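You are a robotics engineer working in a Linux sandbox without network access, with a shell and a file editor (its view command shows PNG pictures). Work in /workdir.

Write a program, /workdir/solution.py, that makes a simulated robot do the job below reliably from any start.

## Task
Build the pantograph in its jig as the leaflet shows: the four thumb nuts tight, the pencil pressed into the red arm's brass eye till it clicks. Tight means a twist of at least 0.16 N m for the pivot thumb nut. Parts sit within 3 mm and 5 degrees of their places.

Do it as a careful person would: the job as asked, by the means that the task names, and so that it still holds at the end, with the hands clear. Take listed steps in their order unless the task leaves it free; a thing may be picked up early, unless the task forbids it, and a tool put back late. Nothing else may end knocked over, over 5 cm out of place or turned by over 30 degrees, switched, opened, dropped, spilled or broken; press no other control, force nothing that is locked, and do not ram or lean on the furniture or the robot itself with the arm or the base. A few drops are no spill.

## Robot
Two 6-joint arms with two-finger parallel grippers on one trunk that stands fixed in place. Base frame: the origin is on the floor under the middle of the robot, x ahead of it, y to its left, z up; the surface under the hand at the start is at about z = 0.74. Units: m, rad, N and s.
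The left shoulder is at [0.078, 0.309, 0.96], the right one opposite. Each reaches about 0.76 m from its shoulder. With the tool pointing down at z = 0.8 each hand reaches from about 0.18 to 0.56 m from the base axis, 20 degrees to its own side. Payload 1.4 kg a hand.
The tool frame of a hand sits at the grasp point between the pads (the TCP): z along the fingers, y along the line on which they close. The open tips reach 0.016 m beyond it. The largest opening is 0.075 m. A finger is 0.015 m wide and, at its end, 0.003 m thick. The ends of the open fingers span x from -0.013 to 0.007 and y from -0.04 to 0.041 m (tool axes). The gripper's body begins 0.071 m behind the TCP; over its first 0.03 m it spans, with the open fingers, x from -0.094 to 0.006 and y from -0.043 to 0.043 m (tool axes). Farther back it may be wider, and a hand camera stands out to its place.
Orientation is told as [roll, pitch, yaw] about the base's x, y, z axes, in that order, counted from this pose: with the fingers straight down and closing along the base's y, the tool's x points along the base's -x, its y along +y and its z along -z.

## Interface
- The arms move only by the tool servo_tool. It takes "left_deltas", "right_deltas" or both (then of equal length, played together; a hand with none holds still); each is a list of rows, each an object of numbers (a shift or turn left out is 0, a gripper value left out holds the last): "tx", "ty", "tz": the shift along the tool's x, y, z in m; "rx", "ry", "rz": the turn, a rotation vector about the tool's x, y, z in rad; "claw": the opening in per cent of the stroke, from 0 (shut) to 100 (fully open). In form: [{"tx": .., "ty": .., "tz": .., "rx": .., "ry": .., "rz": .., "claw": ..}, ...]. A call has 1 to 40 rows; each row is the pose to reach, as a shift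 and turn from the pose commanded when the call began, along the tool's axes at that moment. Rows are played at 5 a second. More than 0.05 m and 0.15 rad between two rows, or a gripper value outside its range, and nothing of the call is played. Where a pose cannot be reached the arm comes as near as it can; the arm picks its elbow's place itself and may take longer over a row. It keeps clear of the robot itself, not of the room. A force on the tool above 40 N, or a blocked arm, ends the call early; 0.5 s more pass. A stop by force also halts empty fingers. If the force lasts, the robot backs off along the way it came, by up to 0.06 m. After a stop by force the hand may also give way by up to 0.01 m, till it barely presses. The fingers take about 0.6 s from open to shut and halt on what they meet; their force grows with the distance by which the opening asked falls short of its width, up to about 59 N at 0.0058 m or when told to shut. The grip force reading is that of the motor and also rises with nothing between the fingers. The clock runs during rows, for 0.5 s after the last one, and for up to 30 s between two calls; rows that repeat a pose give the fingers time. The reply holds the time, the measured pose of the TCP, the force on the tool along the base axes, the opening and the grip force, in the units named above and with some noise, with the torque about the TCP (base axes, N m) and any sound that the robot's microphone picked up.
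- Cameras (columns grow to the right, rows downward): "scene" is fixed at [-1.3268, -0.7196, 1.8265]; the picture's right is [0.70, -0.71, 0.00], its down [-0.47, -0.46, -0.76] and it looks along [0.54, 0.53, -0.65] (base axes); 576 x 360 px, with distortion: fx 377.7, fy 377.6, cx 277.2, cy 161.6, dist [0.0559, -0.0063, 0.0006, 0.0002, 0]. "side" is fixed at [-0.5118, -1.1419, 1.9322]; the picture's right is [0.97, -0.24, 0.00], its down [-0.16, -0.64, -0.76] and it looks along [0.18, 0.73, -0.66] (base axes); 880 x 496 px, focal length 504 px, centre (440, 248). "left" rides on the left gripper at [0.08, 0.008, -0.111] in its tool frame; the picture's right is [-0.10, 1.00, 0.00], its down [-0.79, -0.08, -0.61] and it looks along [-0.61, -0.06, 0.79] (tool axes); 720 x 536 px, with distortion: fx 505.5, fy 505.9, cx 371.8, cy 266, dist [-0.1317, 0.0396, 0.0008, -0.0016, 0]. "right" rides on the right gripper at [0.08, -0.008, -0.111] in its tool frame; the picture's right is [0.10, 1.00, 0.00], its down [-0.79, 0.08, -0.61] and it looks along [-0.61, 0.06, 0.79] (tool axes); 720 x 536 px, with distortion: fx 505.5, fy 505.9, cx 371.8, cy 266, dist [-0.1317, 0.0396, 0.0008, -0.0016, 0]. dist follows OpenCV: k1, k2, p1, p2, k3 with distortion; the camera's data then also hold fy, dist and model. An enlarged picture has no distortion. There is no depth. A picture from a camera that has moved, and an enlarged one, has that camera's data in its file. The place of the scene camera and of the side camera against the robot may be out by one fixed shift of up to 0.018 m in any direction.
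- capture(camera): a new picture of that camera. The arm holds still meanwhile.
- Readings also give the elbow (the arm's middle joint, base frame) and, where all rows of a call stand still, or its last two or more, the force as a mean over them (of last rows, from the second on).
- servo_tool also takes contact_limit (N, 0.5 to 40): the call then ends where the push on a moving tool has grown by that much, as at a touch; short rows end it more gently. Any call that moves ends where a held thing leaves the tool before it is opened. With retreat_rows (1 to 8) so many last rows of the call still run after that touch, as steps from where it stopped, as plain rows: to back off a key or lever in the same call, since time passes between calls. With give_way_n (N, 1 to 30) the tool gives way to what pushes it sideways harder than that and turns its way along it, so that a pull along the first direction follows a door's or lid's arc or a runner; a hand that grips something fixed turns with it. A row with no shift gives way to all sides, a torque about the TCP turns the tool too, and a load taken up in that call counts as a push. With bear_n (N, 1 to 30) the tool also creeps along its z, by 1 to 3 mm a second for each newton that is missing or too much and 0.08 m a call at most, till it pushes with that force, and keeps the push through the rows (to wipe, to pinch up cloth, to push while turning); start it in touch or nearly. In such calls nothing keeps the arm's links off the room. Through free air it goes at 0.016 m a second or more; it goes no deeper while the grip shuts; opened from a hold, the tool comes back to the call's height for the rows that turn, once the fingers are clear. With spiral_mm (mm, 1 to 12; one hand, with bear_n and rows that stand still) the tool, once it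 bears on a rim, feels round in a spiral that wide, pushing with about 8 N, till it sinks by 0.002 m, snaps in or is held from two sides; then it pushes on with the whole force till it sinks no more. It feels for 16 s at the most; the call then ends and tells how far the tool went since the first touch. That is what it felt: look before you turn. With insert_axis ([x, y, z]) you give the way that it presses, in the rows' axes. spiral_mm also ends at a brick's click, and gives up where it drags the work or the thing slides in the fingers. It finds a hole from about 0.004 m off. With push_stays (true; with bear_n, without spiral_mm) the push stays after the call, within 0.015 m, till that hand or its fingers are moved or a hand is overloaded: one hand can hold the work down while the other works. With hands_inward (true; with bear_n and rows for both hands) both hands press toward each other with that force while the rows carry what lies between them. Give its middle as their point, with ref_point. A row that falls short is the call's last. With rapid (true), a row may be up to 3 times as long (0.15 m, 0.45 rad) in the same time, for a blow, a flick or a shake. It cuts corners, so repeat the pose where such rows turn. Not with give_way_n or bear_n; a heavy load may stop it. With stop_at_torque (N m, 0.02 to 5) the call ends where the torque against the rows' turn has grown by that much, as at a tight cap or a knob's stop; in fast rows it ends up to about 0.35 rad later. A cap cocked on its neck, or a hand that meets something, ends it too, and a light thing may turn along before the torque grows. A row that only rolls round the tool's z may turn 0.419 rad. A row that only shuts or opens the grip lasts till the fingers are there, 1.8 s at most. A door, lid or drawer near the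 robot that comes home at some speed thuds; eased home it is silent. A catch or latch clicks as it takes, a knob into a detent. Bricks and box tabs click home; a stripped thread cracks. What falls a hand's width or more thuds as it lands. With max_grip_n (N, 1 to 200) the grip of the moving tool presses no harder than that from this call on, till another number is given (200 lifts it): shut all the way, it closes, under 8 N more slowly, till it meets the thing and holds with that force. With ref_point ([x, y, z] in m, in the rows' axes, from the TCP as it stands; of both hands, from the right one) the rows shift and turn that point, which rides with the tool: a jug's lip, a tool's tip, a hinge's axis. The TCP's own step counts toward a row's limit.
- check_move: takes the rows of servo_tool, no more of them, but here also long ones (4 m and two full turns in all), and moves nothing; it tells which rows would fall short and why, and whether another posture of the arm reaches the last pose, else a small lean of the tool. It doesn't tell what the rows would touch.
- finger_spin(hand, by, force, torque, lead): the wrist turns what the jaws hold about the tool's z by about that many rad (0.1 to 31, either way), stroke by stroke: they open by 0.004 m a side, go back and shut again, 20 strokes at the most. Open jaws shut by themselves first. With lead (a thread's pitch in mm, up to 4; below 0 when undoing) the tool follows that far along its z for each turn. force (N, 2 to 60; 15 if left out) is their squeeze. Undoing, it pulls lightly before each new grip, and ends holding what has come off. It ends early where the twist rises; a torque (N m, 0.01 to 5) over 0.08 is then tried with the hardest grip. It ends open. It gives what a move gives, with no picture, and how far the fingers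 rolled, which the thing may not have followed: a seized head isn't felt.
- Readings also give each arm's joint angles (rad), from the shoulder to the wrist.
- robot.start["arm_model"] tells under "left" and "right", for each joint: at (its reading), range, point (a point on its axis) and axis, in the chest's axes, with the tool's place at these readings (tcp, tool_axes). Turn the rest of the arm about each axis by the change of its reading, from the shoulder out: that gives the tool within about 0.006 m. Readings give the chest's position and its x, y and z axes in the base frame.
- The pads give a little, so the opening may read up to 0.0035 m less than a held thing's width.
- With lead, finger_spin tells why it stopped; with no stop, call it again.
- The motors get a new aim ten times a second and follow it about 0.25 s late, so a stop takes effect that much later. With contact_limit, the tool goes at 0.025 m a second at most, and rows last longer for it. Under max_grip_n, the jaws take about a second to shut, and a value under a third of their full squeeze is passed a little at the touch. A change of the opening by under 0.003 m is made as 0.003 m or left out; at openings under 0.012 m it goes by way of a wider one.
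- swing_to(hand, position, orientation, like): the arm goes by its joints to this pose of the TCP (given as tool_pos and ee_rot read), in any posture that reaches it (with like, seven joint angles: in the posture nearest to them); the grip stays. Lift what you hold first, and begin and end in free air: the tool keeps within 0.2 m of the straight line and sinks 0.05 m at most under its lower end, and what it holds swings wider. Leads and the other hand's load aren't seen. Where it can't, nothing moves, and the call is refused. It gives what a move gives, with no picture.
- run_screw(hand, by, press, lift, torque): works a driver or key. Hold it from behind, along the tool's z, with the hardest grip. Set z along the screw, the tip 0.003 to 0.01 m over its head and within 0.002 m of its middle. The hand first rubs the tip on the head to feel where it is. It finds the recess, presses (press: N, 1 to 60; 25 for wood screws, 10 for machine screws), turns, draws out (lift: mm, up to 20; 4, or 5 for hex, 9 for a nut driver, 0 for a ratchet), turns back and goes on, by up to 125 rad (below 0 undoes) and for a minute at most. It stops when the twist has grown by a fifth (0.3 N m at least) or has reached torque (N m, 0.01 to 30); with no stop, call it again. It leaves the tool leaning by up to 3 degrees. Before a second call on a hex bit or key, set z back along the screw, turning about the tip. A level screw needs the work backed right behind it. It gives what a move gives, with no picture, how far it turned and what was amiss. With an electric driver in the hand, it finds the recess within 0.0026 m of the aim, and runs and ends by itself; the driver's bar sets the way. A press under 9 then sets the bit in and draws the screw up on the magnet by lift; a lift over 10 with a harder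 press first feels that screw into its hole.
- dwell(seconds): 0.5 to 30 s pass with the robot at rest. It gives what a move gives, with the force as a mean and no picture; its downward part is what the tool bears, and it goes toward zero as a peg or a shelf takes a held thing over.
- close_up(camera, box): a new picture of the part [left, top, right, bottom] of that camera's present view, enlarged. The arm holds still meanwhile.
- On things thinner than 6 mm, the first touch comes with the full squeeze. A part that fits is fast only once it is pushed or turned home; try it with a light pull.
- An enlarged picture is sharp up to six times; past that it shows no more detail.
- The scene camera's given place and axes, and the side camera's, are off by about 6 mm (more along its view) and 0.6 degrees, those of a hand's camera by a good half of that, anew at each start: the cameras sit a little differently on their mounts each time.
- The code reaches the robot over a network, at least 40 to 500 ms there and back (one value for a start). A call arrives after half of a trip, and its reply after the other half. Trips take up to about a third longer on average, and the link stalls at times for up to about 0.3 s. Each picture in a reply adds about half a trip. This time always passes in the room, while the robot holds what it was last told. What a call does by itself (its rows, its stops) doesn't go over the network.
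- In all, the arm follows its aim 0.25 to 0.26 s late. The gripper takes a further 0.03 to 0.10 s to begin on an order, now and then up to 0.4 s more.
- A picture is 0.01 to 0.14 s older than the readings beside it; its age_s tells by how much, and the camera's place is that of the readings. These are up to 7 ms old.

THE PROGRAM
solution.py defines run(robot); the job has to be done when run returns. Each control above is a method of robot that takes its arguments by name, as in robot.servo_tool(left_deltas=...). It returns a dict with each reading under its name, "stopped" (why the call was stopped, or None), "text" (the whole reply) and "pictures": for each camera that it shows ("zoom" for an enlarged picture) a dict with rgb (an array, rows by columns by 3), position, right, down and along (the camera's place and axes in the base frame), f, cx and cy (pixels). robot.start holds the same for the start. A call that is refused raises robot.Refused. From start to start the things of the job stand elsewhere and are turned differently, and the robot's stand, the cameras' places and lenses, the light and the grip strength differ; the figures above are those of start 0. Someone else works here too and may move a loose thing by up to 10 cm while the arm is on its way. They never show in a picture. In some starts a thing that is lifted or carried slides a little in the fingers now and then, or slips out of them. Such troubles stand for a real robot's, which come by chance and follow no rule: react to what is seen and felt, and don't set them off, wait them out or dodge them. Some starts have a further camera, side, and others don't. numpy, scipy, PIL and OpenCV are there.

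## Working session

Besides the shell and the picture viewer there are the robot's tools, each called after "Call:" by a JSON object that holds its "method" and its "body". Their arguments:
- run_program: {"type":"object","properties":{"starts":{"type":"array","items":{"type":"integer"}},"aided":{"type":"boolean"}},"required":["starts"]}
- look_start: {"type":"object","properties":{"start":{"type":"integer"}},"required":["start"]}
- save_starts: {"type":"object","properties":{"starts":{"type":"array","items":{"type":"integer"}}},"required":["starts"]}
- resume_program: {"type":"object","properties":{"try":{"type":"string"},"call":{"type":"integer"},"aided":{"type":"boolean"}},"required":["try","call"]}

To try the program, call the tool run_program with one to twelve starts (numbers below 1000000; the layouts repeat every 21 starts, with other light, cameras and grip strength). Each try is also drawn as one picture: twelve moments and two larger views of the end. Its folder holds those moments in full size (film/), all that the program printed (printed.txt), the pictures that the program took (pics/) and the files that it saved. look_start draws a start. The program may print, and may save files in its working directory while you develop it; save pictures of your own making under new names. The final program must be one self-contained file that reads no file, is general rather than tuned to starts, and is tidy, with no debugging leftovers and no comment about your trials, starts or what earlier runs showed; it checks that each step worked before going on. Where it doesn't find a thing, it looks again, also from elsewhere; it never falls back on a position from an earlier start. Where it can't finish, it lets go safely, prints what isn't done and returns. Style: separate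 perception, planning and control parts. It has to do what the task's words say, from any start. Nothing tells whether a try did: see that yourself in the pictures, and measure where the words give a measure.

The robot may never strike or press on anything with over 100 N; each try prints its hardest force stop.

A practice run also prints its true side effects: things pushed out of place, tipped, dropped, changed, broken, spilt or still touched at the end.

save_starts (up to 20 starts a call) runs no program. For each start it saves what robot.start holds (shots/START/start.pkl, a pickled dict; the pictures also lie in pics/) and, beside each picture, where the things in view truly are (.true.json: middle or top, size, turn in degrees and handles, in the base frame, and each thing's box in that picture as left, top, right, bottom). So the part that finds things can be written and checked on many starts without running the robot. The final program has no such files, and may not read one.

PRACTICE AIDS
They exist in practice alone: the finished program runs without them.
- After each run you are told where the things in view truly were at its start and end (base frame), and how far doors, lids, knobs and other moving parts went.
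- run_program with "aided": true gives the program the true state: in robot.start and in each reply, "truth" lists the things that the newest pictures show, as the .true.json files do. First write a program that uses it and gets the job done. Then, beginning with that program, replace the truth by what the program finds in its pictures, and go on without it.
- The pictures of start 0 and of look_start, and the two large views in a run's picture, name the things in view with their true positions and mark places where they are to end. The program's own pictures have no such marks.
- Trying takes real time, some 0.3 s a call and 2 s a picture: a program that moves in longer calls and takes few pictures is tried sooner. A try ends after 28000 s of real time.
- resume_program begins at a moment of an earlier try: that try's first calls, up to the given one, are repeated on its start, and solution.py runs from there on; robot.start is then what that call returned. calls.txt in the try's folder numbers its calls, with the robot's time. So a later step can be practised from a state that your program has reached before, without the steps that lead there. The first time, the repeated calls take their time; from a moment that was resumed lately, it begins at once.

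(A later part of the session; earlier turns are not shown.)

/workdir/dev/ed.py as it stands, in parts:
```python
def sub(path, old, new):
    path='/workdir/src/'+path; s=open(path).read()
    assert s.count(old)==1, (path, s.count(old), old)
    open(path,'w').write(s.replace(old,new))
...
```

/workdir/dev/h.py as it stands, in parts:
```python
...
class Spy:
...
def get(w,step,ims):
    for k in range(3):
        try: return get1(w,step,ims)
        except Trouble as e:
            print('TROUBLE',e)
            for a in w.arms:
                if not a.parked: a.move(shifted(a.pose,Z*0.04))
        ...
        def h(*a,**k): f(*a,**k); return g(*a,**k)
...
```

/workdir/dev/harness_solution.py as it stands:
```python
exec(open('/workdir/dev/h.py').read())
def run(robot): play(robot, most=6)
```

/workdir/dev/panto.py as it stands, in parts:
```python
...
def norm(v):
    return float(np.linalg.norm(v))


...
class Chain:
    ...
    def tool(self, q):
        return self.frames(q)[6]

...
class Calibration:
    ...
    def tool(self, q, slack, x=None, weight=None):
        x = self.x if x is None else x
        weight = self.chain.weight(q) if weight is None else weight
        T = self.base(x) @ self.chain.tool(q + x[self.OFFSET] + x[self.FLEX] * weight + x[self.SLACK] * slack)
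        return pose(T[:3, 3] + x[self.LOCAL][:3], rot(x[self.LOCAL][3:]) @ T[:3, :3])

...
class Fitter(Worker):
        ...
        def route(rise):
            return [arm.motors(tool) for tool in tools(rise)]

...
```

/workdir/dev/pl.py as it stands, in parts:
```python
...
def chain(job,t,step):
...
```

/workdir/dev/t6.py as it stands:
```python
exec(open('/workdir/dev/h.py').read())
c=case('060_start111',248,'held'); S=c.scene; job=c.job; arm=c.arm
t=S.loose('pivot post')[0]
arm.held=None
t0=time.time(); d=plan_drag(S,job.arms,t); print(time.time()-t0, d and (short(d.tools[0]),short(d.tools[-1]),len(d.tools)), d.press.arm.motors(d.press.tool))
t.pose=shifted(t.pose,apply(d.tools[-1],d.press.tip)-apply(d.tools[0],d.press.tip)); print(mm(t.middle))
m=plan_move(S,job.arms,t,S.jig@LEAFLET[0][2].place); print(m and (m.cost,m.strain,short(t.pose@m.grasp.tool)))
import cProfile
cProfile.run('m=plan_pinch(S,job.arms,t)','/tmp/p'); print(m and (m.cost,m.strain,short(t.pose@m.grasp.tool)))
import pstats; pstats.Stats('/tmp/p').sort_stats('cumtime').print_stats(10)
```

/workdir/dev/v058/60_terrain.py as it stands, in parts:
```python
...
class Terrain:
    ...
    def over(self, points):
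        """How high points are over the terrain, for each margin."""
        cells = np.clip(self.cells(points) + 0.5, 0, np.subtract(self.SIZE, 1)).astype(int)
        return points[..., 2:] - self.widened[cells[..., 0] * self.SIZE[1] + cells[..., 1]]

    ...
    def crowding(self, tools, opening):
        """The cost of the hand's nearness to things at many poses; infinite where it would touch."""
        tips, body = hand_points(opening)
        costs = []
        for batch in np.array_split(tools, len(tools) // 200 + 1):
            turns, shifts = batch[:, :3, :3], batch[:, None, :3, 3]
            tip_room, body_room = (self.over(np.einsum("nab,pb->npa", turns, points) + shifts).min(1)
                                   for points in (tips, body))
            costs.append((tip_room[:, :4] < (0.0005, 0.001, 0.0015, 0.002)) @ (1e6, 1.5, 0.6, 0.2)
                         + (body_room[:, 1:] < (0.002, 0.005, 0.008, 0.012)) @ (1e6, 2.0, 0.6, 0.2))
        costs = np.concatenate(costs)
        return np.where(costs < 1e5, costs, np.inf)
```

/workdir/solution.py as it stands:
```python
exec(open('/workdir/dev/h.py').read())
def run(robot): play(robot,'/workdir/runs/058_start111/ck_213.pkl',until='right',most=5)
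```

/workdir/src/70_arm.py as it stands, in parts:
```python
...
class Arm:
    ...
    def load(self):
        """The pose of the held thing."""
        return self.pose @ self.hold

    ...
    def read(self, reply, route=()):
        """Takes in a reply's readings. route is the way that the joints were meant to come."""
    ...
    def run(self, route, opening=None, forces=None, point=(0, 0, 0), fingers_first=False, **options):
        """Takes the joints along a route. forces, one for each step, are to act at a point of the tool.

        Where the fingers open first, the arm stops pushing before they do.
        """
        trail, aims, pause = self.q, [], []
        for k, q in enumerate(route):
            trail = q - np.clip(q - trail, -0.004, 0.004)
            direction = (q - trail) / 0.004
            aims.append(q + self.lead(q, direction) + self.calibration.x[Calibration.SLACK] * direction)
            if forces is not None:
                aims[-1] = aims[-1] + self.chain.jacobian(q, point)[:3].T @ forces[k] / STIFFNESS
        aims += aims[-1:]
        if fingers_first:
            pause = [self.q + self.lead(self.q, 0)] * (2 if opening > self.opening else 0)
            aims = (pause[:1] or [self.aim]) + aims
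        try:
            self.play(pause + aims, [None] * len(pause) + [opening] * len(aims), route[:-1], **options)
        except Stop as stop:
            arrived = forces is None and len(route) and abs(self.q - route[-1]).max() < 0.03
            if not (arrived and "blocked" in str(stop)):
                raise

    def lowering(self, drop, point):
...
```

```bash
cd /workdir; sed -n 30,52p runs/058_start98/printed.txt | cut -c1-220; python - <<'E'
exec(open('/workdir/dev/h.py').read())
np.set_printoptions(precision=3,suppress=True,linewidth=200)
log=pickle.load(open('/workdir/runs/058_start98/log.pkl','rb'))
for i,(n,name,kw,r) in enumerate(log):
    if r.get('stopped') and 'blocked' in r['stopped']:
        for n,name,kw,r in log[i-1:i+2]:
            rows=kw.get('right_deltas',[])
            print(n,name,len(rows),rows and {k:round(v,4) for k,v in rows[-1].items()},r['right_tool_pos'],np.delete(r['right_joint angles'],2),r['right_contact_force'],r['right_opening'],r['stopped'])
        print()
E
```

```text
[145 269s]   work [ 97.8 -81.4  -9.2] tilt 0.1 [-2.8, 2.4, 7.4] 
[148 272s]   seated pivot post 0.94 52 [ 0.2  0.4 -0.2]
[ck 148 call 148 t=272]
[148 272s] STEP anchor
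[152 287s]   nofix
[152 287s]  pick anchor block 0.8 right final 4.0 0.032  [ 633 -348  774] L50 y-44 -> [389 259 779] L50 y89 
[155 298s]   nofix
[155 298s]   measure anchor block 0.9 121 [ 0.2 -3.6 -1.8] [ 636.3 -355.4  737.8] yaw 46 tilt 0.7
[167 314s]   hold 0.78 120 [3.  0.4 0.9] [-0.1 -0.3 -0.2] 0.0311
[170 316s]   hold 0.79 120 [3.  0.4 0.7] [-0.2  0.3 -0.3] 0.0311
[175 325s]   work [-21.5 163.7  -7.6] tilt 1.4 [-3.7, -5.1, 6.9] 
anchor: the right arm was stopped: stopped in row 9 (right hand): the arm was blocked; the commanded pose is now the measured one
[177 329s] REGROUP [('right', 'anchor block', 0.0311)]
anchor: the right arm was stopped: stopped in row 5 (right hand): the arm was blocked; the commanded pose is now the measured one
[179 332s] REGROUP [('right', 'anchor block', 0.0311)]
tracer: the right arm was stopped: stopped in row 5 (right hand): the arm was blocked; the commanded pose is now the measured one
[181 335s] REGROUP [('right', 'anchor block', 0.0311)]
tracer: the right arm was stopped: stopped in row 5 (right hand): the arm was blocked; the commanded pose is now the measured one
[183 338s] REGROUP [('right', 'anchor block', 0.0311)]
[187 346s]   hold 0.93 120 [ 3.2  0.4 -0. ] [-0.3  0.3 -0.4] 0.0311
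[188 349s]   work [27.2 76.6 25.4] tilt 1.8 [0.2, -0.4, -0.4] 
[ck 190 call 190 t=352]
[190 352s] STEP anchor
175 servo_tool 23 {'tx': 0.0967, 'ty': 0.0227, 'tz': 0.0146, 'rx': -0.0969, 'ry': 0.2128, 'rz': 0.1329} [0.3777, 0.2692, 0.8137] [ 0.956  1.155  0.955  0.164  1.063 -0.335] [-3.7, -5.1, 6.9] 0.0311 None
176 servo_tool 9 {'tx': -0.1137, 'ty': 0.0022, 'tz': -0.0543, 'rx': 0.0252, 'ry': -0.1593, 'rz': -0.0948} [0.3753, 0.2683, 0.83] [ 0.96   1.126  0.939  0.22   1.066 -0.335] [0.2, 0.0, -1.7] 0.0311 stopped in row 9 (right hand): the arm was blocked; the commanded pose is now the measured one
177 swing_to 0 [] [0.3757, 0.2674, 0.8304] [ 0.958  1.124  0.942  0.22   1.066 -0.335] [-2.7, -2.4, -3.0] 0.0311 None

177 swing_to 0 [] [0.3757, 0.2674, 0.8304] [ 0.958  1.124  0.942  0.22   1.066 -0.335] [-2.7, -2.4, -3.0] 0.0311 None
178 servo_tool 5 {'tx': -0.0485, 'ty': 0.0025, 'tz': -0.0283, 'rx': -0.0044, 'ry': -0.0315, 'rz': -0.0227} [0.3756, 0.2672, 0.8543] [ 0.958  1.1    0.888  0.307  1.065 -0.335] [1.0, 1.0, -2.0] 0.0311 stopped in row 5 (right hand): the arm was blocked; the commanded pose is now the measured one
179 swing_to 0 [] [0.3757, 0.2667, 0.8548] [ 0.958  1.096  0.892  0.307  1.065 -0.335] [-1.2, -2.3, -2.5] 0.0311 None

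179 swing_to 0 [] [0.3757, 0.2667, 0.8548] [ 0.958  1.096  0.892  0.307  1.065 -0.335] [-1.2, -2.3, -2.5] 0.0311 None
180 servo_tool 5 {'tx': -0.0477, 'ty': 0.0035, 'tz': -0.0291, 'rx': 0.0027, 'ry': -0.0287, 'rz': -0.0235} [0.3746, 0.2664, 0.8802] [ 0.958  1.073  0.831  0.396  1.065 -0.335] [2.0, 2.1, -0.9] 0.0311 stopped in row 5 (right hand): the arm was blocked; the commanded pose is now the measured one
181 swing_to 0 [] [0.3746, 0.2651, 0.8803] [ 0.956  1.07   0.84   0.394  1.065 -0.335] [-3.1, -4.1, -2.9] 0.0311 None

181 swing_to 0 [] [0.3746, 0.2651, 0.8803] [ 0.956  1.07   0.84   0.394  1.065 -0.335] [-3.1, -4.1, -2.9] 0.0311 None
182 servo_tool 5 {'tx': -0.0461, 'ty': 0.0051, 'tz': -0.0302, 'rx': -0.0014, 'ry': -0.0286, 'rz': -0.0234} [0.3739, 0.2649, 0.9039] [ 0.958  1.063  0.756  0.49   1.065 -0.337] [0.7, 1.7, -1.6] 0.0311 stopped in row 5 (right hand): the arm was blocked; the commanded pose is now the measured one
183 swing_to 0 [] [0.3741, 0.2642, 0.9044] [ 0.956  1.058  0.763  0.487  1.065 -0.337] [-4.1, -3.3, -2.9] 0.0311 None
```

```bash
cd /workdir; python - <<'E'
import sys; sys.path.insert(0,'/workdir/dev')
from ed import *
sub('70_arm.py','''            arrived = forces is None and len(route) and abs(self.q - route[-1]).max() < 0.03
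            if not (arrived and "blocked" in str(stop)):
                raise
''','''            if forces is not None or "blocked" not in str(stop) or not self.has_come(route):
                raise

    def has_come(self, route):
        """Whether the tool is at a route's end. A stretched arm trails its aim so far that it can count as blocked."""
        return len(route) > 0 and norm((self.chain.tool(self.q) - self.chain.tool(route[-1]))[:3, 3]) < 0.012
''')
sub('60_terrain.py','''            turns, shifts = batch[:, :3, :3], batch[:, None, :3, 3]
            tip_room, body_room = (self.over(np.einsum("nab,pb->npa", turns, points) + shifts).min(1)
                                   for points in (tips, body))
''','''            turns, shifts = batch[:, :3, :3].transpose(0, 2, 1), batch[:, None, :3, 3]
            tip_room, body_room = (self.over(points @ turns + shifts).min(1) for points in (tips, body))
''')
E
python dev/build.py; python dev/lint.py 120; time python dev/t6.py | head -8; cat dev/lint.py; cat dev/build.py
```

```text
unused []
3012 lines; >120: 0 >125: 0 >130: 0
0.8615672588348389 ('[ 714 -118  796] L48 y-86', '[ 716 -210  796] L46 y-93', 10) [0.2 1.3 0.9 0.2 1.8 1.6]
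[ 693.7 -214.   748.9]
None
(np.float64(11.934315814703272), np.float64(2.934315814703272), '[ 676 -214  761] L47 y-1')
Mon Dec 28 10:13:23 2026    /tmp/p

         929071 function calls in 9.467 seconds

import ast,re,collections,sys
src=open('/workdir/dev/panto.py').read(); tree=ast.parse(src)
uses=collections.Counter()
for n in ast.walk(tree):
    if isinstance(n,ast.Name) and isinstance(n.ctx,ast.Load): uses[n.id]+=1
    if isinstance(n,ast.Attribute) and isinstance(n.ctx,ast.Load): uses[n.attr]+=1
defs=set()
for n in ast.walk(tree):
    if isinstance(n,(ast.FunctionDef,ast.ClassDef)): defs.add(n.name)
    if isinstance(n,ast.Attribute) and isinstance(n.ctx,ast.Store): defs.add(n.attr)
    if isinstance(n,(ast.Import,ast.ImportFrom)): defs|={a.asname or a.name for a in n.names}
for n in tree.body:
    for m in ast.walk(n) if isinstance(n,ast.Assign) else ():
        if isinstance(m,ast.Name) and isinstance(m.ctx,ast.Store): defs.add(m.id)
print('unused',sorted(d for d in defs if not uses[d] and not d.startswith('__')))
for f in ast.walk(tree):
    if isinstance(f,ast.FunctionDef):
        st={m.id for m in ast.walk(f) if isinstance(m,ast.Name) and isinstance(m.ctx,ast.Store)}|{a.arg for a in f.args.args}
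        ld={m.id for m in ast.walk(f) if isinstance(m,ast.Name) and isinstance(m.ctx,ast.Load)}
        if st-ld-{'_','self'}: print(f.name,'unused locals',st-ld-{'_','self'})
L=src.split('\n'); print(len(L),'lines; >120:',sum(len(l)>120 for l in L),'>125:',sum(len(l)>125 for l in L),'>130:',sum(len(l)>130 for l in L))
if len(sys.argv)>1:
    for i,l in enumerate(L,1):
        if len(l)>int(sys.argv[1]): print(i,len(l),l)
import glob
parts=[open(f).read().strip('\n') for f in sorted(glob.glob('/workdir/src/*.py'))]
open('/workdir/dev/panto.py','w').write('\n\n\n'.join(parts)+'\n')
real	0m11.371s
user	0m11.864s
sys	0m0.098s
```

```bash
cd /workdir; ls runs/058_start98 | head -30; head -c 1500 runs/058_start98/calls.txt; ls runs/058_start98/pics | head; cat runs/058_start98/pics/$(ls runs/058_start98/pics | grep json | sed -n 8p)
```

```text
calls.txt
cases
ck_104.pkl
ck_148.pkl
ck_190.pkl
ck_224.pkl
ck_297.pkl
ck_318.pkl
ck_350.pkl
ck_377.pkl
ck_412.pkl
ck_53.pkl
ck_530.pkl
ck_613.pkl
ck_753.pkl
ck_78.pkl
ck_837.pkl
ck_876.pkl
ck_884.pkl
ck_891.pkl
ck_898.pkl
film
film.png
log.pkl
o
pics
printed.txt
solution.py
1 2.4 s servo_tool
2 4.6 s servo_tool
3 5.5 s swing_to
4 8.0 s servo_tool
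5 8.2 s capture
6 11.2 s servo_tool
7 11.3 s capture
8 14.8 s servo_tool
9 14.9 s capture
10 19.2 s servo_tool
11 20.1 s swing_to
12 23.2 s servo_tool
13 23.3 s capture
14 25.6 s servo_tool
15 25.7 s capture
16 29.0 s servo_tool
17 29.1 s capture
18 32.2 s servo_tool
19 32.3 s capture
20 36.5 s servo_tool
21 36.5 s capture
22 40.8 s servo_tool
23 40.9 s capture
24 46.0 s servo_tool
25 46.1 s capture
26 49.5 s servo_tool
27 49.6 s capture
28 55.5 s servo_tool
29 56.3 s swing_to
30 60.7 s servo_tool
31 60.8 s capture
32 64.7 s servo_tool
33 64.8 s capture
34 69.8 s servo_tool
35 69.8 s capture
36 74.3 s servo_tool
37 75.1 s swing_to
38 78.1 s servo_tool
39 78.2 s capture
40 82.2 s servo_tool
41 82.3 s capture
42 87.5 s servo_tool
43 87.5 s capture
44 92.8 s servo_tool
45 92.9 s capture
46 96.4 s servo_tool
47 96.5 s capture
48 102.2 s servo_tool
49 103.0 s swing_to
50 107.6 s servo_tool
51 107.7 s capture
52 112.2 s servo_tool
53 112.3 s capture
54 118.8 s servo_tool
55 119.7 s swing_to
56 123.3 s servo_tool
57 123.4 s capture
58 131.7 s servo_tool
59 132.8 s servo_tool
60 132.9 s capture
61 133.8 s servo_tool
62 135.0 s servo_tool
63 136.6 s servo_tool
64 137.6 s servo_tool
65 139.2 s servo_tool
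66 143.5 s servo_tool
67 143.6 s capture
68 143.7 s close_up
69 145.3 s servo_tool
70 145.4 s capture
71 145.6 s close_up
72 147.0 s servo_tool
73 147.8 s servo_tool
74 148.5 s servo_tool
75 153.8 s servo_tool
76000_left.json
000_left.png
000_right.json
000_right.png
000_scene.json
000_scene.png
000_side.json
000_side.png
006_left.json
006_left.png
{"position": [0.2775, -0.1162, 1.0604], "right": [-0.7591, 0.6509, -0.0111], "down": [0.4179, 0.5003, 0.7582], "along": [0.4991, 0.571, -0.6519], "f": 505.5, "cx": 371.8, "cy": 266.0, "fy": 505.9, "dist": [-0.1317, 0.0396, 0.0008, -0.0016, 0], "model": "radial", "age_s": 0.019}
```

```bash
cd /workdir; mkdir -p dev/v061; cp src/*.py dev/v061/; cp dev/panto.py solution.py; cp dev/panto.py dev/v061/panto.txt
```

```text
(no output)
```

Call:
{"method": "run_program", "body": {"starts": [200,201]}}

```text
start 200: the program ran to its end; ended at 1734 s after 882 calls; force stops 0; side effects: none; picture: runs/061_start200/film.png
truly, at the start (base frame, m): pivot post middle [0.637, -0.311, 0.767], turned 28.0 degrees; tracer post middle [0.403, -0.407, 0.749], turned 107.0 degrees; pivot post middle [0.547, -0.3, 0.767], turned -58.0 degrees; pivot post middle [0.607, -0.354, 0.767], turned -5.0 degrees; anchor block middle [0.378, -0.344, 0.763], turned 76.0 degrees; anchor arm middle [0.457, 0.206, 0.759], turned -165.0 degrees; link arm middle [0.447, 0.244, 0.759], turned -165.0 degrees; pencil arm middle [0.436, 0.283, 0.759], turned -165.0 degrees; link arm middle [0.425, 0.321, 0.759], turned -165.0 degrees; pivot thumb nut middle [0.653, -0.107, 0.747], turned -59.0 degrees; pivot thumb nut middle [0.311, -0.425, 0.747], turned 75.0 degrees; pivot thumb nut middle [0.66, -0.461, 0.747], turned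 -64.0 degrees; pivot thumb nut middle [0.454, -0.313, 0.747], turned 153.0 degrees; pantograph pencil middle [0.41, -0.518, 0.783], turned -75.0 degrees; pencil stand middle [0.41, -0.518, 0.762], turned -75.0 degrees; arm rest middle [0.441, 0.264, 0.748], turned -75.0 degrees
truly, at the end (base frame, m): pivot post middle [0.45, -0.16, 0.771], turned -2.0 degrees; tracer post middle [0.343, -0.07, 0.771], turned 88.0 degrees; pivot post middle [0.45, 0.02, 0.771], turned -2.0 degrees; pivot post middle [0.557, -0.07, 0.771], turned 0.0 degrees; anchor block middle [0.343, 0.11, 0.767], turned 180.0 degrees; anchor arm middle [0.45, 0.02, 0.777], turned 140.0 degrees; link arm middle [0.396, -0.025, 0.783], turned -140.0 degrees; pencil arm middle [0.45, -0.161, 0.783], turned -140.0 degrees; link arm middle [0.396, -0.115, 0.777], turned 140.0 degrees; pivot thumb nut middle [0.343, -0.07, 0.793], turned -82.0 degrees; pivot thumb nut middle [0.557, -0.07, 0.793], turned 128.0 degrees; pivot thumb nut middle [0.45, -0.16, 0.793], turned -73.0 degrees; pivot thumb nut middle [0.45, 0.02, 0.793], turned 85.0 degrees; pantograph pencil middle [0.344, -0.251, 0.786], turned -45.0 degrees; side upright middle [0.46, 0.535, 0.845], turned -90.0 degrees; brass thumb nut middle [0.355, 0.51, 0.747], turned -90.0 degrees
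tracer: the right arm was stopped: stopped in row 5 (right hand): the held thing left the tool; the commanded pose is now the measured one
The pantograph is built.

start 201: the program ran to its end; ended at 1686 s after 813 calls; force stops 0; side effects: none; picture: runs/061_start201/film.png
truly, at the start (base frame, m): pivot post middle [0.767, -0.308, 0.767], turned 129.0 degrees; tracer post middle [0.448, -0.417, 0.749], turned 22.0 degrees; pivot post middle [0.381, -0.317, 0.767], turned 100.0 degrees; pivot post middle [0.485, -0.478, 0.767], turned 120.0 degrees; anchor block middle [0.331, -0.045, 0.763], turned 68.0 degrees; anchor arm middle [0.467, 0.269, 0.759], turned 169.0 degrees; link arm middle [0.475, 0.309, 0.759], turned 169.0 degrees; pencil arm middle [0.482, 0.348, 0.759], turned 169.0 degrees; link arm middle [0.489, 0.387, 0.759], turned 169.0 degrees; pivot thumb nut middle [0.736, -0.242, 0.747], turned -97.0 degrees; pivot thumb nut middle [0.333, -0.364, 0.747], turned -48.0 degrees; pivot thumb nut middle [0.36, -0.269, 0.747], turned -162.0 degrees; pivot thumb nut middle [0.363, -0.448, 0.747], turned -165.0 degrees; pantograph pencil middle [0.429, -0.475, 0.783], turned -93.0 degrees; arm rest middle [0.478, 0.328, 0.748], turned -101.0 degrees; brass thumb nut middle [0.405, 0.56, 0.747], turned -90.0 degrees
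truly, at the end (base frame, m): pivot post middle [0.5, 0.07, 0.771], turned 178.0 degrees; tracer post middle [0.393, -0.02, 0.771], turned -2.0 degrees; pivot post middle [0.607, -0.02, 0.771], turned 89.0 degrees; pivot post middle [0.5, -0.11, 0.771], turned 178.0 degrees; anchor block middle [0.393, 0.16, 0.767], turned 90.0 degrees; anchor arm middle [0.5, 0.07, 0.777], turned 140.0 degrees; link arm middle [0.446, -0.064, 0.777], turned 140.0 degrees; pencil arm middle [0.501, -0.11, 0.783], turned -140.0 degrees; link arm middle [0.446, 0.025, 0.783], turned -140.0 degrees; pivot thumb nut middle [0.393, -0.02, 0.793], turned -109.0 degrees; pivot thumb nut middle [0.5, -0.11, 0.793], turned -29.0 degrees; pivot thumb nut middle [0.5, 0.07, 0.793], turned 159.0 degrees; pivot thumb nut middle [0.607, -0.02, 0.793], turned -138.0 degrees; pantograph pencil middle [0.394, -0.2, 0.786], turned -45.0 degrees; pencil stand middle [0.429, -0.475, 0.762], turned -93.0 degrees; side upright middle [0.51, 0.585, 0.845], turned -90.0 degrees
red arm: the right arm was stopped: stopped in row 6 (right hand): the held thing left the tool; the commanded pose is now the measured one
The pantograph is built.
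```

```bash
cd /workdir; cp dev/harness_solution.py solution.py; sed -i 's/most=6/most=10/' solution.py; cat solution.py
```

```text
exec(open('/workdir/dev/h.py').read())
def run(robot): play(robot, most=10)
```

Call:
{"method": "run_program", "body": {"starts": [212,213,214,215,216,217,218,219,220,223,224,225]}}

```text
start 212: the program ran to its end; ended at 1974 s after 976 calls; force stops 0; side effects: none; picture: runs/062_start212/film.png
truly, at the start (base frame, m): pivot post middle [0.759, -0.074, 0.767], turned -139.0 degrees; tracer post middle [0.423, -0.196, 0.749], turned 96.0 degrees; pivot post middle [0.65, -0.066, 0.767], turned -115.0 degrees; pivot post middle [0.592, -0.122, 0.767], turned 155.0 degrees; anchor block middle [0.4, -0.285, 0.763], turned -13.0 degrees; anchor arm middle [0.466, 0.417, 0.759], turned 156.0 degrees; link arm middle [0.482, 0.453, 0.759], turned 156.0 degrees; pencil arm middle [0.498, 0.49, 0.759], turned 156.0 degrees; link arm middle [0.514, 0.527, 0.759], turned 156.0 degrees; pivot thumb nut middle [0.335, 0.046, 0.747], turned -175.0 degrees; pivot thumb nut middle [0.676, -0.265, 0.747], turned -5.0 degrees; pivot thumb nut middle [0.351, -0.163, 0.747], turned 162.0 degrees; pivot thumb nut middle [0.341, -0.045, 0.747], turned -148.0 degrees; pantograph pencil middle [0.494, -0.315, 0.783], turned -65.0 degrees; pencil stand middle [0.494, -0.315, 0.762], turned -65.0 degrees; post holder middle [0.565, -0.205, 0.749], turned -90.0 degrees
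truly, at the end (base frame, m): pivot post middle [0.5, 0.04, 0.771], turned -92.0 degrees; tracer post middle [0.393, 0.13, 0.771], turned -2.0 degrees; pivot post middle [0.5, 0.22, 0.771], turned -92.0 degrees; pivot post middle [0.607, 0.13, 0.771], turned 179.0 degrees; anchor block middle [0.393, 0.31, 0.767], turned 90.0 degrees; anchor arm middle [0.5, 0.219, 0.777], turned 140.0 degrees; link arm middle [0.447, 0.085, 0.777], turned 140.0 degrees; pencil arm middle [0.5, 0.04, 0.783], turned -140.0 degrees; link arm middle [0.446, 0.175, 0.783], turned -140.0 degrees; pivot thumb nut middle [0.5, 0.22, 0.793], turned 163.0 degrees; pivot thumb nut middle [0.393, 0.13, 0.793], turned -24.0 degrees; pivot thumb nut middle [0.607, 0.13, 0.793], turned 162.0 degrees; pivot thumb nut middle [0.5, 0.04, 0.793], turned 158.0 degrees; pantograph pencil middle [0.393, -0.05, 0.786], turned -15.0 degrees; arm rest middle [0.49, 0.472, 0.748], turned -114.0 degrees; pencil stand middle [0.493, -0.315, 0.762], turned -65.0 degrees
                                                                                                                                                                                                                                                                                                                                                                                                                                                                                                                                                                                                                                                                                                                                                                                                                                                                                                                                                                                                                                                                                                                                                                                                                                                                                                                                                                                                         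                                                                                                                                                                                                                                                                                                                                                                                                                                                                                                                                                                                                                                                                                                                                                                                                                                                                                                                                                                                                                                                                                                                                                   RESULT 1974s {'right nut': 1} undone []

start 213: the program ran to its end; ended at 1901 s after 996 calls; force stops 0; side effects: none; picture: runs/062_start213/film.png
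truly, at the start (base frame, m): pivot post middle [0.413, -0.383, 0.767], turned -116.0 degrees; tracer post middle [0.436, -0.251, 0.749], turned 122.0 degrees; pivot post middle [0.717, -0.293, 0.767], turned -14.0 degrees; pivot post middle [0.378, -0.332, 0.749], turned -22.0 degrees; anchor block middle [0.326, 0.138, 0.763], turned -138.0 degrees; anchor arm middle [0.443, 0.357, 0.759], turned 180.0 degrees; link arm middle [0.443, 0.397, 0.759], turned 180.0 degrees; pencil arm middle [0.443, 0.437, 0.759], turned 180.0 degrees; link arm middle [0.443, 0.477, 0.759], turned 180.0 degrees; pivot thumb nut middle [0.427, -0.186, 0.747], turned 175.0 degrees; pivot thumb nut middle [0.418, -0.281, 0.747], turned -162.0 degrees; pivot thumb nut middle [0.346, -0.253, 0.747], turned 37.0 degrees; pivot thumb nut middle [0.622, -0.369, 0.747], turned 67.0 degrees; pantograph pencil middle [0.485, -0.351, 0.783], turned -104.0 degrees; arm rest middle [0.443, 0.417, 0.748], turned -90.0 degrees; pencil stand middle [0.485, -0.351, 0.762], turned -104.0 degrees
truly, at the end (base frame, m): pivot post middle [0.607, 0.08, 0.771], turned -91.0 degrees; tracer post middle [0.393, 0.08, 0.771], turned -2.0 degrees; pivot post middle [0.5, 0.17, 0.771], turned -2.0 degrees; pivot post middle [0.5, -0.01, 0.771], turned 89.0 degrees; anchor block middle [0.392, 0.26, 0.767], turned -90.0 degrees; anchor arm middle [0.499, 0.17, 0.777], turned 140.0 degrees; link arm middle [0.446, 0.035, 0.777], turned 140.0 degrees; pencil arm middle [0.5, -0.01, 0.783], turned -140.0 degrees; link arm middle [0.446, 0.124, 0.783], turned -140.0 degrees; pivot thumb nut middle [0.607, 0.08, 0.793], turned 174.0 degrees; pivot thumb nut middle [0.5, -0.01, 0.793], turned -174.0 degrees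; pivot thumb nut middle [0.5, 0.17, 0.793], turned 43.0 degrees; pivot thumb nut middle [0.393, 0.08, 0.793], turned 118.0 degrees; pantograph pencil middle [0.392, -0.1, 0.786], turned -58.0 degrees; arm rest middle [0.443, 0.417, 0.748], turned -90.0 degrees; pencil stand middle [0.49, -0.351, 0.762], turned -105.0 degrees
                                                                                                                                                                                                                                                                                                                                                                                                                                                                                                                                                                                                                                                                                                                                                                                                                                                                                                                                                                                                                                                                                                                                                                                                                                                                                                                                                                                                                                                                                                                                                                                                                                                                                                                                                                                                                                                                                                                                                                                                                                                                                                                                                        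                                                                                                                                                                                                                                                                                                                                                                                                   RESULT 1901s {'lower link': 1} undone []

start 214: the program ran to its end; ended at 1820 s after 921 calls; force stops 1, the hardest at 40 N; side effects: none; picture: runs/062_start214/film.png
truly, at the start (base frame, m): pivot post middle [0.721, -0.389, 0.767], turned -29.0 degrees; tracer post middle [0.751, -0.222, 0.749], turned -165.0 degrees; pivot post middle [0.579, -0.261, 0.767], turned 107.0 degrees; pivot post middle [0.453, -0.27, 0.767], turned 13.0 degrees; anchor block middle [0.81, -0.268, 0.763], turned -150.0 degrees; anchor arm middle [0.565, 0.259, 0.759], turned 179.0 degrees; link arm middle [0.565, 0.299, 0.759], turned 179.0 degrees; pencil arm middle [0.566, 0.339, 0.759], turned 179.0 degrees; link arm middle [0.566, 0.379, 0.759], turned 179.0 degrees; pivot thumb nut middle [0.737, -0.443, 0.747], turned 18.0 degrees; pivot thumb nut middle [0.446, -0.476, 0.747], turned -36.0 degrees; pivot thumb nut middle [0.491, -0.332, 0.747], turned 172.0 degrees; pivot thumb nut middle [0.373, -0.063, 0.747], turned -100.0 degrees; pantograph pencil middle [0.43, -0.413, 0.783], turned -111.0 degrees; pencil stand middle [0.43, -0.413, 0.762], turned -111.0 degrees; brass thumb nut middle [0.455, 0.56, 0.747], turned -90.0 degrees
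truly, at the end (base frame, m): pivot post middle [0.55, -0.11, 0.771], turned -2.0 degrees; tracer post middle [0.443, -0.02, 0.771], turned -2.0 degrees; pivot post middle [0.55, 0.07, 0.771], turned 90.0 degrees; pivot post middle [0.657, -0.02, 0.771], turned -2.0 degrees; anchor block middle [0.443, 0.159, 0.767], turned -90.0 degrees; anchor arm middle [0.55, 0.07, 0.777], turned 140.0 degrees; link arm middle [0.496, 0.025, 0.783], turned -140.0 degrees; pencil arm middle [0.55, -0.11, 0.783], turned -140.0 degrees; link arm middle [0.497, -0.065, 0.777], turned 140.0 degrees; pivot thumb nut middle [0.443, -0.02, 0.793], turned 6.0 degrees; pivot thumb nut middle [0.55, -0.11, 0.793], turned 17.0 degrees; pivot thumb nut middle [0.657, -0.02, 0.793], turned 172.0 degrees; pivot thumb nut middle [0.55, 0.07, 0.793], turned -121.0 degrees; pantograph pencil middle [0.443, -0.199, 0.786], turned -75.0 degrees; pencil stand middle [0.43, -0.414, 0.762], turned -111.0 degrees; side upright middle [0.56, 0.585, 0.845], turned -90.0 degrees
                                                                                                                                                                                                                                                                                                                                                                                                                                                                                                                                                                                                                                                                                                                                                                                                                                                                                                                                                                                                                                                                                                                                                                                                                                                                                                                                                                                           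                                                                                                                                                                                                                                                                                                                                                                                                                                                                                                                                                                                                                                                                                                                                                                                                                                                                                                                                                                                                                                                                                                                                                    RESULT 1820s {'tracer': 1, 'right nut': 1} undone []

start 215: the program ran to its end; ended at 1811 s after 842 calls; force stops 0; side effects: none; picture: runs/062_start215/film.png
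truly, at the start (base frame, m): pivot post middle [0.285, -0.412, 0.767], turned 118.0 degrees; tracer post middle [0.538, -0.245, 0.757], turned 91.0 degrees; pivot post middle [0.399, -0.291, 0.767], turned 51.0 degrees; pivot post middle [0.416, -0.334, 0.767], turned -117.0 degrees; anchor block middle [0.346, -0.323, 0.763], turned 9.0 degrees; anchor arm middle [0.55, 0.263, 0.759], turned -166.0 degrees; link arm middle [0.54, 0.302, 0.759], turned -166.0 degrees; pencil arm middle [0.531, 0.341, 0.759], turned -166.0 degrees; link arm middle [0.522, 0.38, 0.759], turned -166.0 degrees; pivot thumb nut middle [0.287, -0.331, 0.747], turned -72.0 degrees; pivot thumb nut middle [0.269, -0.068, 0.747], turned 131.0 degrees; pivot thumb nut middle [0.437, -0.474, 0.747], turned 33.0 degrees; pivot thumb nut middle [0.66, -0.291, 0.747], turned 46.0 degrees; pantograph pencil middle [0.517, -0.473, 0.783], turned -87.0 degrees; side upright middle [0.46, 0.585, 0.845], turned -90.0 degrees; brass thumb nut middle [0.355, 0.56, 0.747], turned -90.0 degrees
truly, at the end (base frame, m): pivot post middle [0.45, -0.11, 0.771], turned -92.0 degrees; tracer post middle [0.343, -0.02, 0.771], turned 88.0 degrees; pivot post middle [0.557, -0.02, 0.771], turned 90.0 degrees; pivot post middle [0.45, 0.07, 0.771], turned -92.0 degrees; anchor block middle [0.343, 0.16, 0.767], turned 90.0 degrees; anchor arm middle [0.45, 0.07, 0.777], turned 140.0 degrees; link arm middle [0.396, 0.025, 0.783], turned -140.0 degrees; pencil arm middle [0.45, -0.11, 0.783], turned -140.0 degrees; link arm middle [0.396, -0.065, 0.777], turned 140.0 degrees; pivot thumb nut middle [0.45, -0.11, 0.793], turned -66.0 degrees; pivot thumb nut middle [0.45, 0.07, 0.793], turned -1.0 degrees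; pivot thumb nut middle [0.557, -0.02, 0.793], turned 58.0 degrees; pivot thumb nut middle [0.343, -0.02, 0.793], turned 67.0 degrees; pantograph pencil middle [0.342, -0.2, 0.786], turned -45.0 degrees; side upright middle [0.46, 0.585, 0.845], turned -90.0 degrees; brass thumb nut middle [0.355, 0.56, 0.747], turned -90.0 degrees
                                                                                                                                                                                                                                                                                                                                                                                                                                                                                                                                                                                                                                                                                                                                                                                                                                                                                                                                                                                                                                                                                                                                                                                                                                                                                                                                                                                                                                                                                                                                                                                                                                                                                                                                                                                                                                                                                                                                                                                                                                                                                                                                                 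                                                                                                                                                                                                                                                                                                                                                                                                    RESULT 1811s {'far': 1, 'anchor': 1} undone []

start 216: the program ran to its end; ended at 4051 s after 1576 calls; force stops 0; side effects: none; picture: runs/062_start216/film.png
truly, at the start (base frame, m): pivot post middle [0.704, -0.07, 0.767], turned -96.0 degrees; tracer post middle [0.626, -0.207, 0.749], turned 74.0 degrees; pivot post middle [0.739, -0.038, 0.749], turned 62.0 degrees; pivot post middle [0.424, -0.248, 0.767], turned -113.0 degrees; anchor block middle [0.737, -0.339, 0.763], turned 158.0 degrees; anchor arm middle [0.555, 0.305, 0.759], turned 180.0 degrees; link arm middle [0.555, 0.345, 0.759], turned 180.0 degrees; pencil arm middle [0.555, 0.385, 0.759], turned 180.0 degrees; link arm middle [0.555, 0.425, 0.759], turned 180.0 degrees; pivot thumb nut middle [0.593, -0.384, 0.747], turned -19.0 degrees; pivot thumb nut middle [0.405, -0.427, 0.747], turned -120.0 degrees; pivot thumb nut middle [0.392, -0.191, 0.747], turned 69.0 degrees; pivot thumb nut middle [0.374, -0.308, 0.747], turned -121.0 degrees; pantograph pencil middle [0.515, -0.395, 0.783], turned -90.0 degrees; brass thumb nut middle [0.455, 0.61, 0.747], turned -90.0 degrees; pencil stand middle [0.515, -0.395, 0.762], turned -90.0 degrees
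truly, at the end (base frame, m): pivot post middle [0.55, 0.12, 0.771], turned 178.0 degrees; tracer post middle [0.443, 0.03, 0.771], turned -92.0 degrees; pivot post middle [0.55, -0.06, 0.771], turned -2.0 degrees; pivot post middle [0.657, 0.03, 0.771], turned -90.0 degrees; anchor block middle [0.443, 0.21, 0.767], turned 90.0 degrees; anchor arm middle [0.55, 0.119, 0.777], turned 140.0 degrees; link arm middle [0.496, 0.075, 0.783], turned -140.0 degrees; pencil arm middle [0.55, -0.061, 0.783], turned -140.0 degrees; link arm middle [0.496, -0.015, 0.777], turned 140.0 degrees; pivot thumb nut middle [0.443, 0.03, 0.793], turned -54.0 degrees; pivot thumb nut middle [0.55, 0.12, 0.793], turned -100.0 degrees; pivot thumb nut middle [0.657, 0.03, 0.793], turned 17.0 degrees; pivot thumb nut middle [0.55, -0.06, 0.793], turned -127.0 degrees; pantograph pencil middle [0.443, -0.151, 0.786], turned -60.0 degrees; pencil stand middle [0.516, -0.395, 0.762], turned -90.0 degrees; side upright middle [0.56, 0.635, 0.845], turned -90.0 degrees
                                                                                                                                                                                                                                                                                                                                                                                                                                                                                                                                                                                                                                                                                                                                                                                                                                                                                                                                                                                                                                                                                                                                                                                                                                                                                                                                                                                         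                                                                                                                                                                                                                                                                                                                                                                                                                                                                                                                                                                                                                                                                                                                                                                                                                                                                                                                                                                                                                                                                                                                                           RESULT 4051s {'left': 1, 'anchor': 5, 'far joint': 2} undone []

start 217: the program ran to its end; ended at 3300 s after 1438 calls; force stops 0; side effects: none; picture: runs/062_start217/film.png
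truly, at the start (base frame, m): pivot post middle [0.355, -0.393, 0.767], turned -41.0 degrees; tracer post middle [0.693, -0.36, 0.749], turned -59.0 degrees; pivot post middle [0.359, -0.301, 0.767], turned 150.0 degrees; pivot post middle [0.676, -0.271, 0.767], turned -115.0 degrees; anchor block middle [0.492, -0.446, 0.763], turned 133.0 degrees; anchor arm middle [0.39, 0.278, 0.759], turned 167.0 degrees; link arm middle [0.399, 0.317, 0.759], turned 167.0 degrees; pencil arm middle [0.408, 0.356, 0.759], turned 167.0 degrees; link arm middle [0.416, 0.395, 0.759], turned 167.0 degrees; pivot thumb nut middle [0.303, -0.37, 0.747], turned 109.0 degrees; pivot thumb nut middle [0.308, -0.282, 0.747], turned -30.0 degrees; pivot thumb nut middle [0.609, -0.439, 0.747], turned -117.0 degrees; pivot thumb nut middle [0.403, -0.278, 0.747], turned 173.0 degrees; pantograph pencil middle [0.416, -0.453, 0.783], turned -67.0 degrees; arm rest middle [0.403, 0.336, 0.748], turned -103.0 degrees; brass thumb nut middle [0.355, 0.56, 0.747], turned -90.0 degrees
truly, at the end (base frame, m): pivot post middle [0.45, 0.07, 0.771], turned 88.0 degrees; tracer post middle [0.343, -0.02, 0.771], turned 90.0 degrees; pivot post middle [0.557, -0.02, 0.771], turned 180.0 degrees; pivot post middle [0.45, -0.11, 0.771], turned -92.0 degrees; anchor block middle [0.343, 0.16, 0.767], turned -90.0 degrees; anchor arm middle [0.449, 0.07, 0.777], turned 140.0 degrees; link arm middle [0.397, -0.065, 0.777], turned 140.0 degrees; pencil arm middle [0.45, -0.11, 0.783], turned -140.0 degrees; link arm middle [0.396, 0.025, 0.783], turned -140.0 degrees; pivot thumb nut middle [0.45, -0.11, 0.793], turned 122.0 degrees; pivot thumb nut middle [0.45, 0.07, 0.793], turned -93.0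 degrees; pivot thumb nut middle [0.14, -0.083, 0.053], turned -80.0 degrees; pivot thumb nut middle [0.557, -0.02, 0.793], turned 154.0 degrees; pantograph pencil middle [0.416, -0.453, 0.783], turned -67.0 degrees; side upright middle [0.46, 0.585, 0.845], turned -90.0 degrees; pencil stand middle [0.416, -0.453, 0.762], turned -67.0 degrees
                                                                                                                                                                                                                                                                                                                                                                                                                                                                                                                                                                                                                                                                                                                                                                                                                                                                                                                                                                                                                                                                                                                                                                                                                                                                                                                                                                                                                                                                                                                                                                                                                                                                                                                                                                                                                                                                                                                                                                                                                                                                                                                                      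                                                                                                                                                                                                                                                                                                                                    RESULT 3300s {'tracer nut': 10} undone ['tracer nut', 'pencil', 'far joint', 'left joint', 'right joint', 'tracer joint']

start 218: the program ran to its end; ended at 1772 s after 892 calls; force stops 0; side effects: none; picture: runs/062_start218/film.png
truly, at the start (base frame, m): pivot post middle [0.394, -0.133, 0.767], turned 61.0 degrees; tracer post middle [0.482, -0.271, 0.749], turned 35.0 degrees; pivot post middle [0.444, -0.238, 0.767], turned -90.0 degrees; pivot post middle [0.751, 0.095, 0.767], turned -173.0 degrees; anchor block middle [0.376, -0.014, 0.763], turned -18.0 degrees; anchor arm middle [0.472, 0.417, 0.759], turned 156.0 degrees; link arm middle [0.488, 0.454, 0.759], turned 156.0 degrees; pencil arm middle [0.505, 0.49, 0.759], turned 156.0 degrees; link arm middle [0.521, 0.526, 0.759], turned 156.0 degrees; pivot thumb nut middle [0.442, -0.289, 0.747], turned -10.0 degrees; pivot thumb nut middle [0.714, -0.108, 0.747], turned -71.0 degrees; pivot thumb nut middle [0.752, -0.304, 0.747], turned -10.0 degrees; pivot thumb nut middle [0.402, -0.204, 0.747], turned 68.0 degrees; pantograph pencil middle [0.6, -0.309, 0.783], turned -94.0 degrees; pencil stand middle [0.6, -0.309, 0.762], turned -94.0 degrees
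truly, at the end (base frame, m): pivot post middle [0.657, 0.13, 0.771], turned 88.0 degrees; tracer post middle [0.443, 0.13, 0.771], turned -2.0 degrees; pivot post middle [0.55, 0.22, 0.771], turned -2.0 degrees; pivot post middle [0.55, 0.04, 0.771], turned 179.0 degrees; anchor block middle [0.442, 0.31, 0.767], turned 0.0 degrees; anchor arm middle [0.55, 0.22, 0.777], turned 140.0 degrees; link arm middle [0.496, 0.085, 0.777], turned 140.0 degrees; pencil arm middle [0.55, 0.04, 0.783], turned -140.0 degrees; link arm middle [0.496, 0.175, 0.783], turned -140.0 degrees; pivot thumb nut middle [0.55, 0.22, 0.793], turned -37.0 degrees; pivot thumb nut middle [0.55, 0.04, 0.793], turned -111.0 degrees; pivot thumb nut middle [0.443, 0.13, 0.793], turned -53.0 degrees; pivot thumb nut middle [0.657, 0.13, 0.793], turned 69.0 degrees; pantograph pencil middle [0.443, -0.051, 0.786], turned -60.0 degrees; arm rest middle [0.497, 0.472, 0.748], turned -114.0 degrees; brass thumb nut middle [0.455, 0.71, 0.747], turned -90.0 degrees
                                                                                                                                                                                                                                                                                                                                                                                                                                                                                                                                                                                                                                                                                                                                                                                                                                                                                                                                                                                                                                                                                                                                                                                                                                                                                                                                                                                                    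                                                                                                                                                                                                                                                                                                                                                                                                                                                                                                                                                                                                                                                                                                                                                                                                                                                                                                                                                                                                                                                                                                                                                                      RESULT 1772s {} undone []

start 219: the program ran to its end; ended at 1623 s after 855 calls; force stops 0; side effects: none; picture: runs/062_start219/film.png
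truly, at the start (base frame, m): pivot post middle [0.607, -0.375, 0.767], turned 165.0 degrees; tracer post middle [0.627, -0.101, 0.749], turned 140.0 degrees; pivot post middle [0.414, -0.362, 0.767], turned 0.0 degrees; pivot post middle [0.6, -0.274, 0.767], turned 135.0 degrees; anchor block middle [0.675, -0.414, 0.763], turned 47.0 degrees; anchor arm middle [0.565, 0.248, 0.759], turned 176.0 degrees; link arm middle [0.568, 0.288, 0.759], turned 176.0 degrees; pencil arm middle [0.571, 0.328, 0.759], turned 176.0 degrees; link arm middle [0.574, 0.368, 0.759], turned 176.0 degrees; pivot thumb nut middle [0.361, -0.334, 0.747], turned -49.0 degrees; pivot thumb nut middle [0.535, -0.269, 0.747], turned 131.0 degrees; pivot thumb nut middle [0.497, -0.454, 0.747], turned 129.0 degrees; pivot thumb nut middle [0.302, -0.287, 0.747], turned -157.0 degrees; pantograph pencil middle [0.354, -0.424, 0.783], turned -117.0 degrees; pencil stand middle [0.354, -0.424, 0.762], turned -117.0 degrees; brass thumb nut middle [0.355, 0.56, 0.747], turned -90.0 degrees
truly, at the end (base frame, m): pivot post middle [0.557, -0.02, 0.771], turned 178.0 degrees; tracer post middle [0.343, -0.02, 0.771], turned 88.0 degrees; pivot post middle [0.45, 0.07, 0.771], turned 88.0 degrees; pivot post middle [0.45, -0.11, 0.771], turned 88.0 degrees; anchor block middle [0.343, 0.16, 0.767], turned -180.0 degrees; anchor arm middle [0.449, 0.07, 0.777], turned 140.0 degrees; link arm middle [0.396, -0.065, 0.777], turned 140.0 degrees; pencil arm middle [0.449, -0.11, 0.783], turned -140.0 degrees; link arm middle [0.396, 0.025, 0.783], turned -140.0 degrees; pivot thumb nut middle [0.557, -0.02, 0.793], turned -19.0 degrees; pivot thumb nut middle [0.45, 0.07, 0.793], turned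 62.0 degrees; pivot thumb nut middle [0.343, -0.02, 0.793], turned 174.0 degrees; pivot thumb nut middle [0.45, -0.11, 0.793], turned 154.0 degrees; pantograph pencil middle [0.341, -0.199, 0.786], turned -75.0 degrees; pencil stand middle [0.354, -0.424, 0.762], turned -117.0 degrees; side upright middle [0.46, 0.585, 0.845], turned -90.0 degrees
                                                                                                                                                                                                                                                                                                                                                                                                                                                                                                                                                                                                                                                                                                                                                                                                                                                                                                                                                                                                                                                                                                                                                                                                                                                                                                                                                                                                                                                                                                                                                                                                                                                                                                                                                                                                                                                                                                                                                                                                                                                                                                                                 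                                                                                                                                                                                                                                                                                                                                                                                                                          RESULT 1623s {'tracer nut': 1} undone []

start 220: the program ran to its end; ended at 1724 s after 891 calls; force stops 0; side effects: none; picture: runs/062_start220/film.png
truly, at the start (base frame, m): pivot post middle [0.78, -0.371, 0.767], turned -22.0 degrees; tracer post middle [0.697, 0.041, 0.749], turned -76.0 degrees; pivot post middle [0.516, -0.224, 0.767], turned -85.0 degrees; pivot post middle [0.419, -0.369, 0.767], turned 92.0 degrees; anchor block middle [0.338, -0.303, 0.763], turned 96.0 degrees; anchor arm middle [0.519, 0.315, 0.759], turned -165.0 degrees; link arm middle [0.508, 0.353, 0.759], turned -165.0 degrees; pencil arm middle [0.498, 0.392, 0.759], turned -165.0 degrees; link arm middle [0.488, 0.431, 0.759], turned -165.0 degrees; pivot thumb nut middle [0.672, -0.148, 0.747], turned 137.0 degrees; pivot thumb nut middle [0.367, -0.376, 0.747], turned 158.0 degrees; pivot thumb nut middle [0.344, -0.145, 0.747], turned 52.0 degrees; pivot thumb nut middle [0.347, -0.246, 0.747], turned -165.0 degrees; pantograph pencil middle [0.42, -0.277, 0.783], turned -63.0 degrees; arm rest middle [0.503, 0.373, 0.748], turned -75.0 degrees; brass thumb nut middle [0.405, 0.61, 0.747], turned -90.0 degrees
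truly, at the end (base frame, m): pivot post middle [0.5, -0.06, 0.771], turned 0.0 degrees; tracer post middle [0.393, 0.03, 0.771], turned -2.0 degrees; pivot post middle [0.5, 0.12, 0.771], turned -91.0 degrees; pivot post middle [0.607, 0.03, 0.771], turned 89.0 degrees; anchor block middle [0.393, 0.21, 0.767], turned -90.0 degrees; anchor arm middle [0.5, 0.12, 0.777], turned 140.0 degrees; link arm middle [0.446, -0.015, 0.777], turned 140.0 degrees; pencil arm middle [0.5, -0.061, 0.783], turned -140.0 degrees; link arm middle [0.447, 0.075, 0.783], turned -140.0 degrees; pivot thumb nut middle [0.5, 0.12, 0.793], turned 136.0 degrees; pivot thumb nut middle [0.5, -0.06, 0.793], turned 180.0 degrees; pivot thumb nut middle [0.393, 0.03, 0.793], turned 56.0 degrees; pivot thumb nut middle [0.607, 0.03, 0.793], turned -166.0 degrees; pantograph pencil middle [0.393, -0.15, 0.786], turned -30.0 degrees; pencil stand middle [0.42, -0.276, 0.762], turned -64.0 degrees; brass thumb nut middle [0.405, 0.61, 0.747], turned -90.0 degrees
                                                                                                                                                                                                                                                                                                                                                                                                                                                                                                                                                                                                                                                                                                                                                                                                                                                                                                                                                                                                                                                                                                                                                                                                                                                                                                                                                                                                  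                                                                                                                                                                                                                                                                                                                                                                                                                                                                                                                                                                                                                                                                                                                                                                                                                                                                                                                                                                                                                                                                                                                                                             RESULT 1724s {'tracer': 2} undone []

start 223: the program ran to its end; ended at 1543 s after 769 calls; force stops 0; side effects: none; picture: runs/062_start223/film.png
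truly, at the start (base frame, m): pivot post middle [0.295, 0.211, 0.767], turned 26.0 degrees; tracer post middle [0.62, 0.128, 0.749], turned 130.0 degrees; pivot post middle [0.324, -0.029, 0.767], turned 92.0 degrees; pivot post middle [0.438, -0.023, 0.767], turned 64.0 degrees; anchor block middle [0.292, 0.03, 0.763], turned 148.0 degrees; anchor arm middle [0.49, 0.489, 0.759], turned 180.0 degrees; link arm middle [0.49, 0.529, 0.759], turned 180.0 degrees; pencil arm middle [0.49, 0.569, 0.759], turned 180.0 degrees; link arm middle [0.491, 0.609, 0.759], turned 180.0 degrees; pivot thumb nut middle [0.272, -0.049, 0.747], turned 65.0 degrees; pivot thumb nut middle [0.367, -0.03, 0.747], turned -177.0 degrees; pivot thumb nut middle [0.5, -0.014, 0.747], turned 59.0 degrees; pivot thumb nut middle [0.64, -0.041, 0.747], turned 72.0 degrees; pantograph pencil middle [0.401, -0.101, 0.783], turned -119.0 degrees; pencil stand middle [0.401, -0.101, 0.762], turned -119.0 degrees; arm rest middle [0.49, 0.549, 0.748], turned -90.0 degrees
truly, at the end (base frame, m): pivot post middle [0.45, 0.14, 0.771], turned 88.0 degrees; tracer post middle [0.343, 0.23, 0.771], turned -92.0 degrees; pivot post middle [0.45, 0.32, 0.771], turned 178.0 degrees; pivot post middle [0.557, 0.23, 0.771], turned 89.0 degrees; anchor block middle [0.343, 0.41, 0.767], turned -90.0 degrees; anchor arm middle [0.45, 0.32, 0.777], turned 140.0 degrees; link arm middle [0.396, 0.275, 0.783], turned -140.0 degrees; pencil arm middle [0.45, 0.141, 0.783], turned -140.0 degrees; link arm middle [0.397, 0.185, 0.777], turned 140.0 degrees; pivot thumb nut middle [0.45, 0.32, 0.793], turned 66.0 degrees; pivot thumb nut middle [0.557, 0.23, 0.793], turned -176.0 degrees; pivot thumb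 nut middle [0.45, 0.14, 0.793], turned 59.0 degrees; pivot thumb nut middle [0.343, 0.23, 0.793], turned 68.0 degrees; pantograph pencil middle [0.342, 0.051, 0.786], turned -90.0 degrees; arm rest middle [0.49, 0.549, 0.748], turned -90.0 degrees
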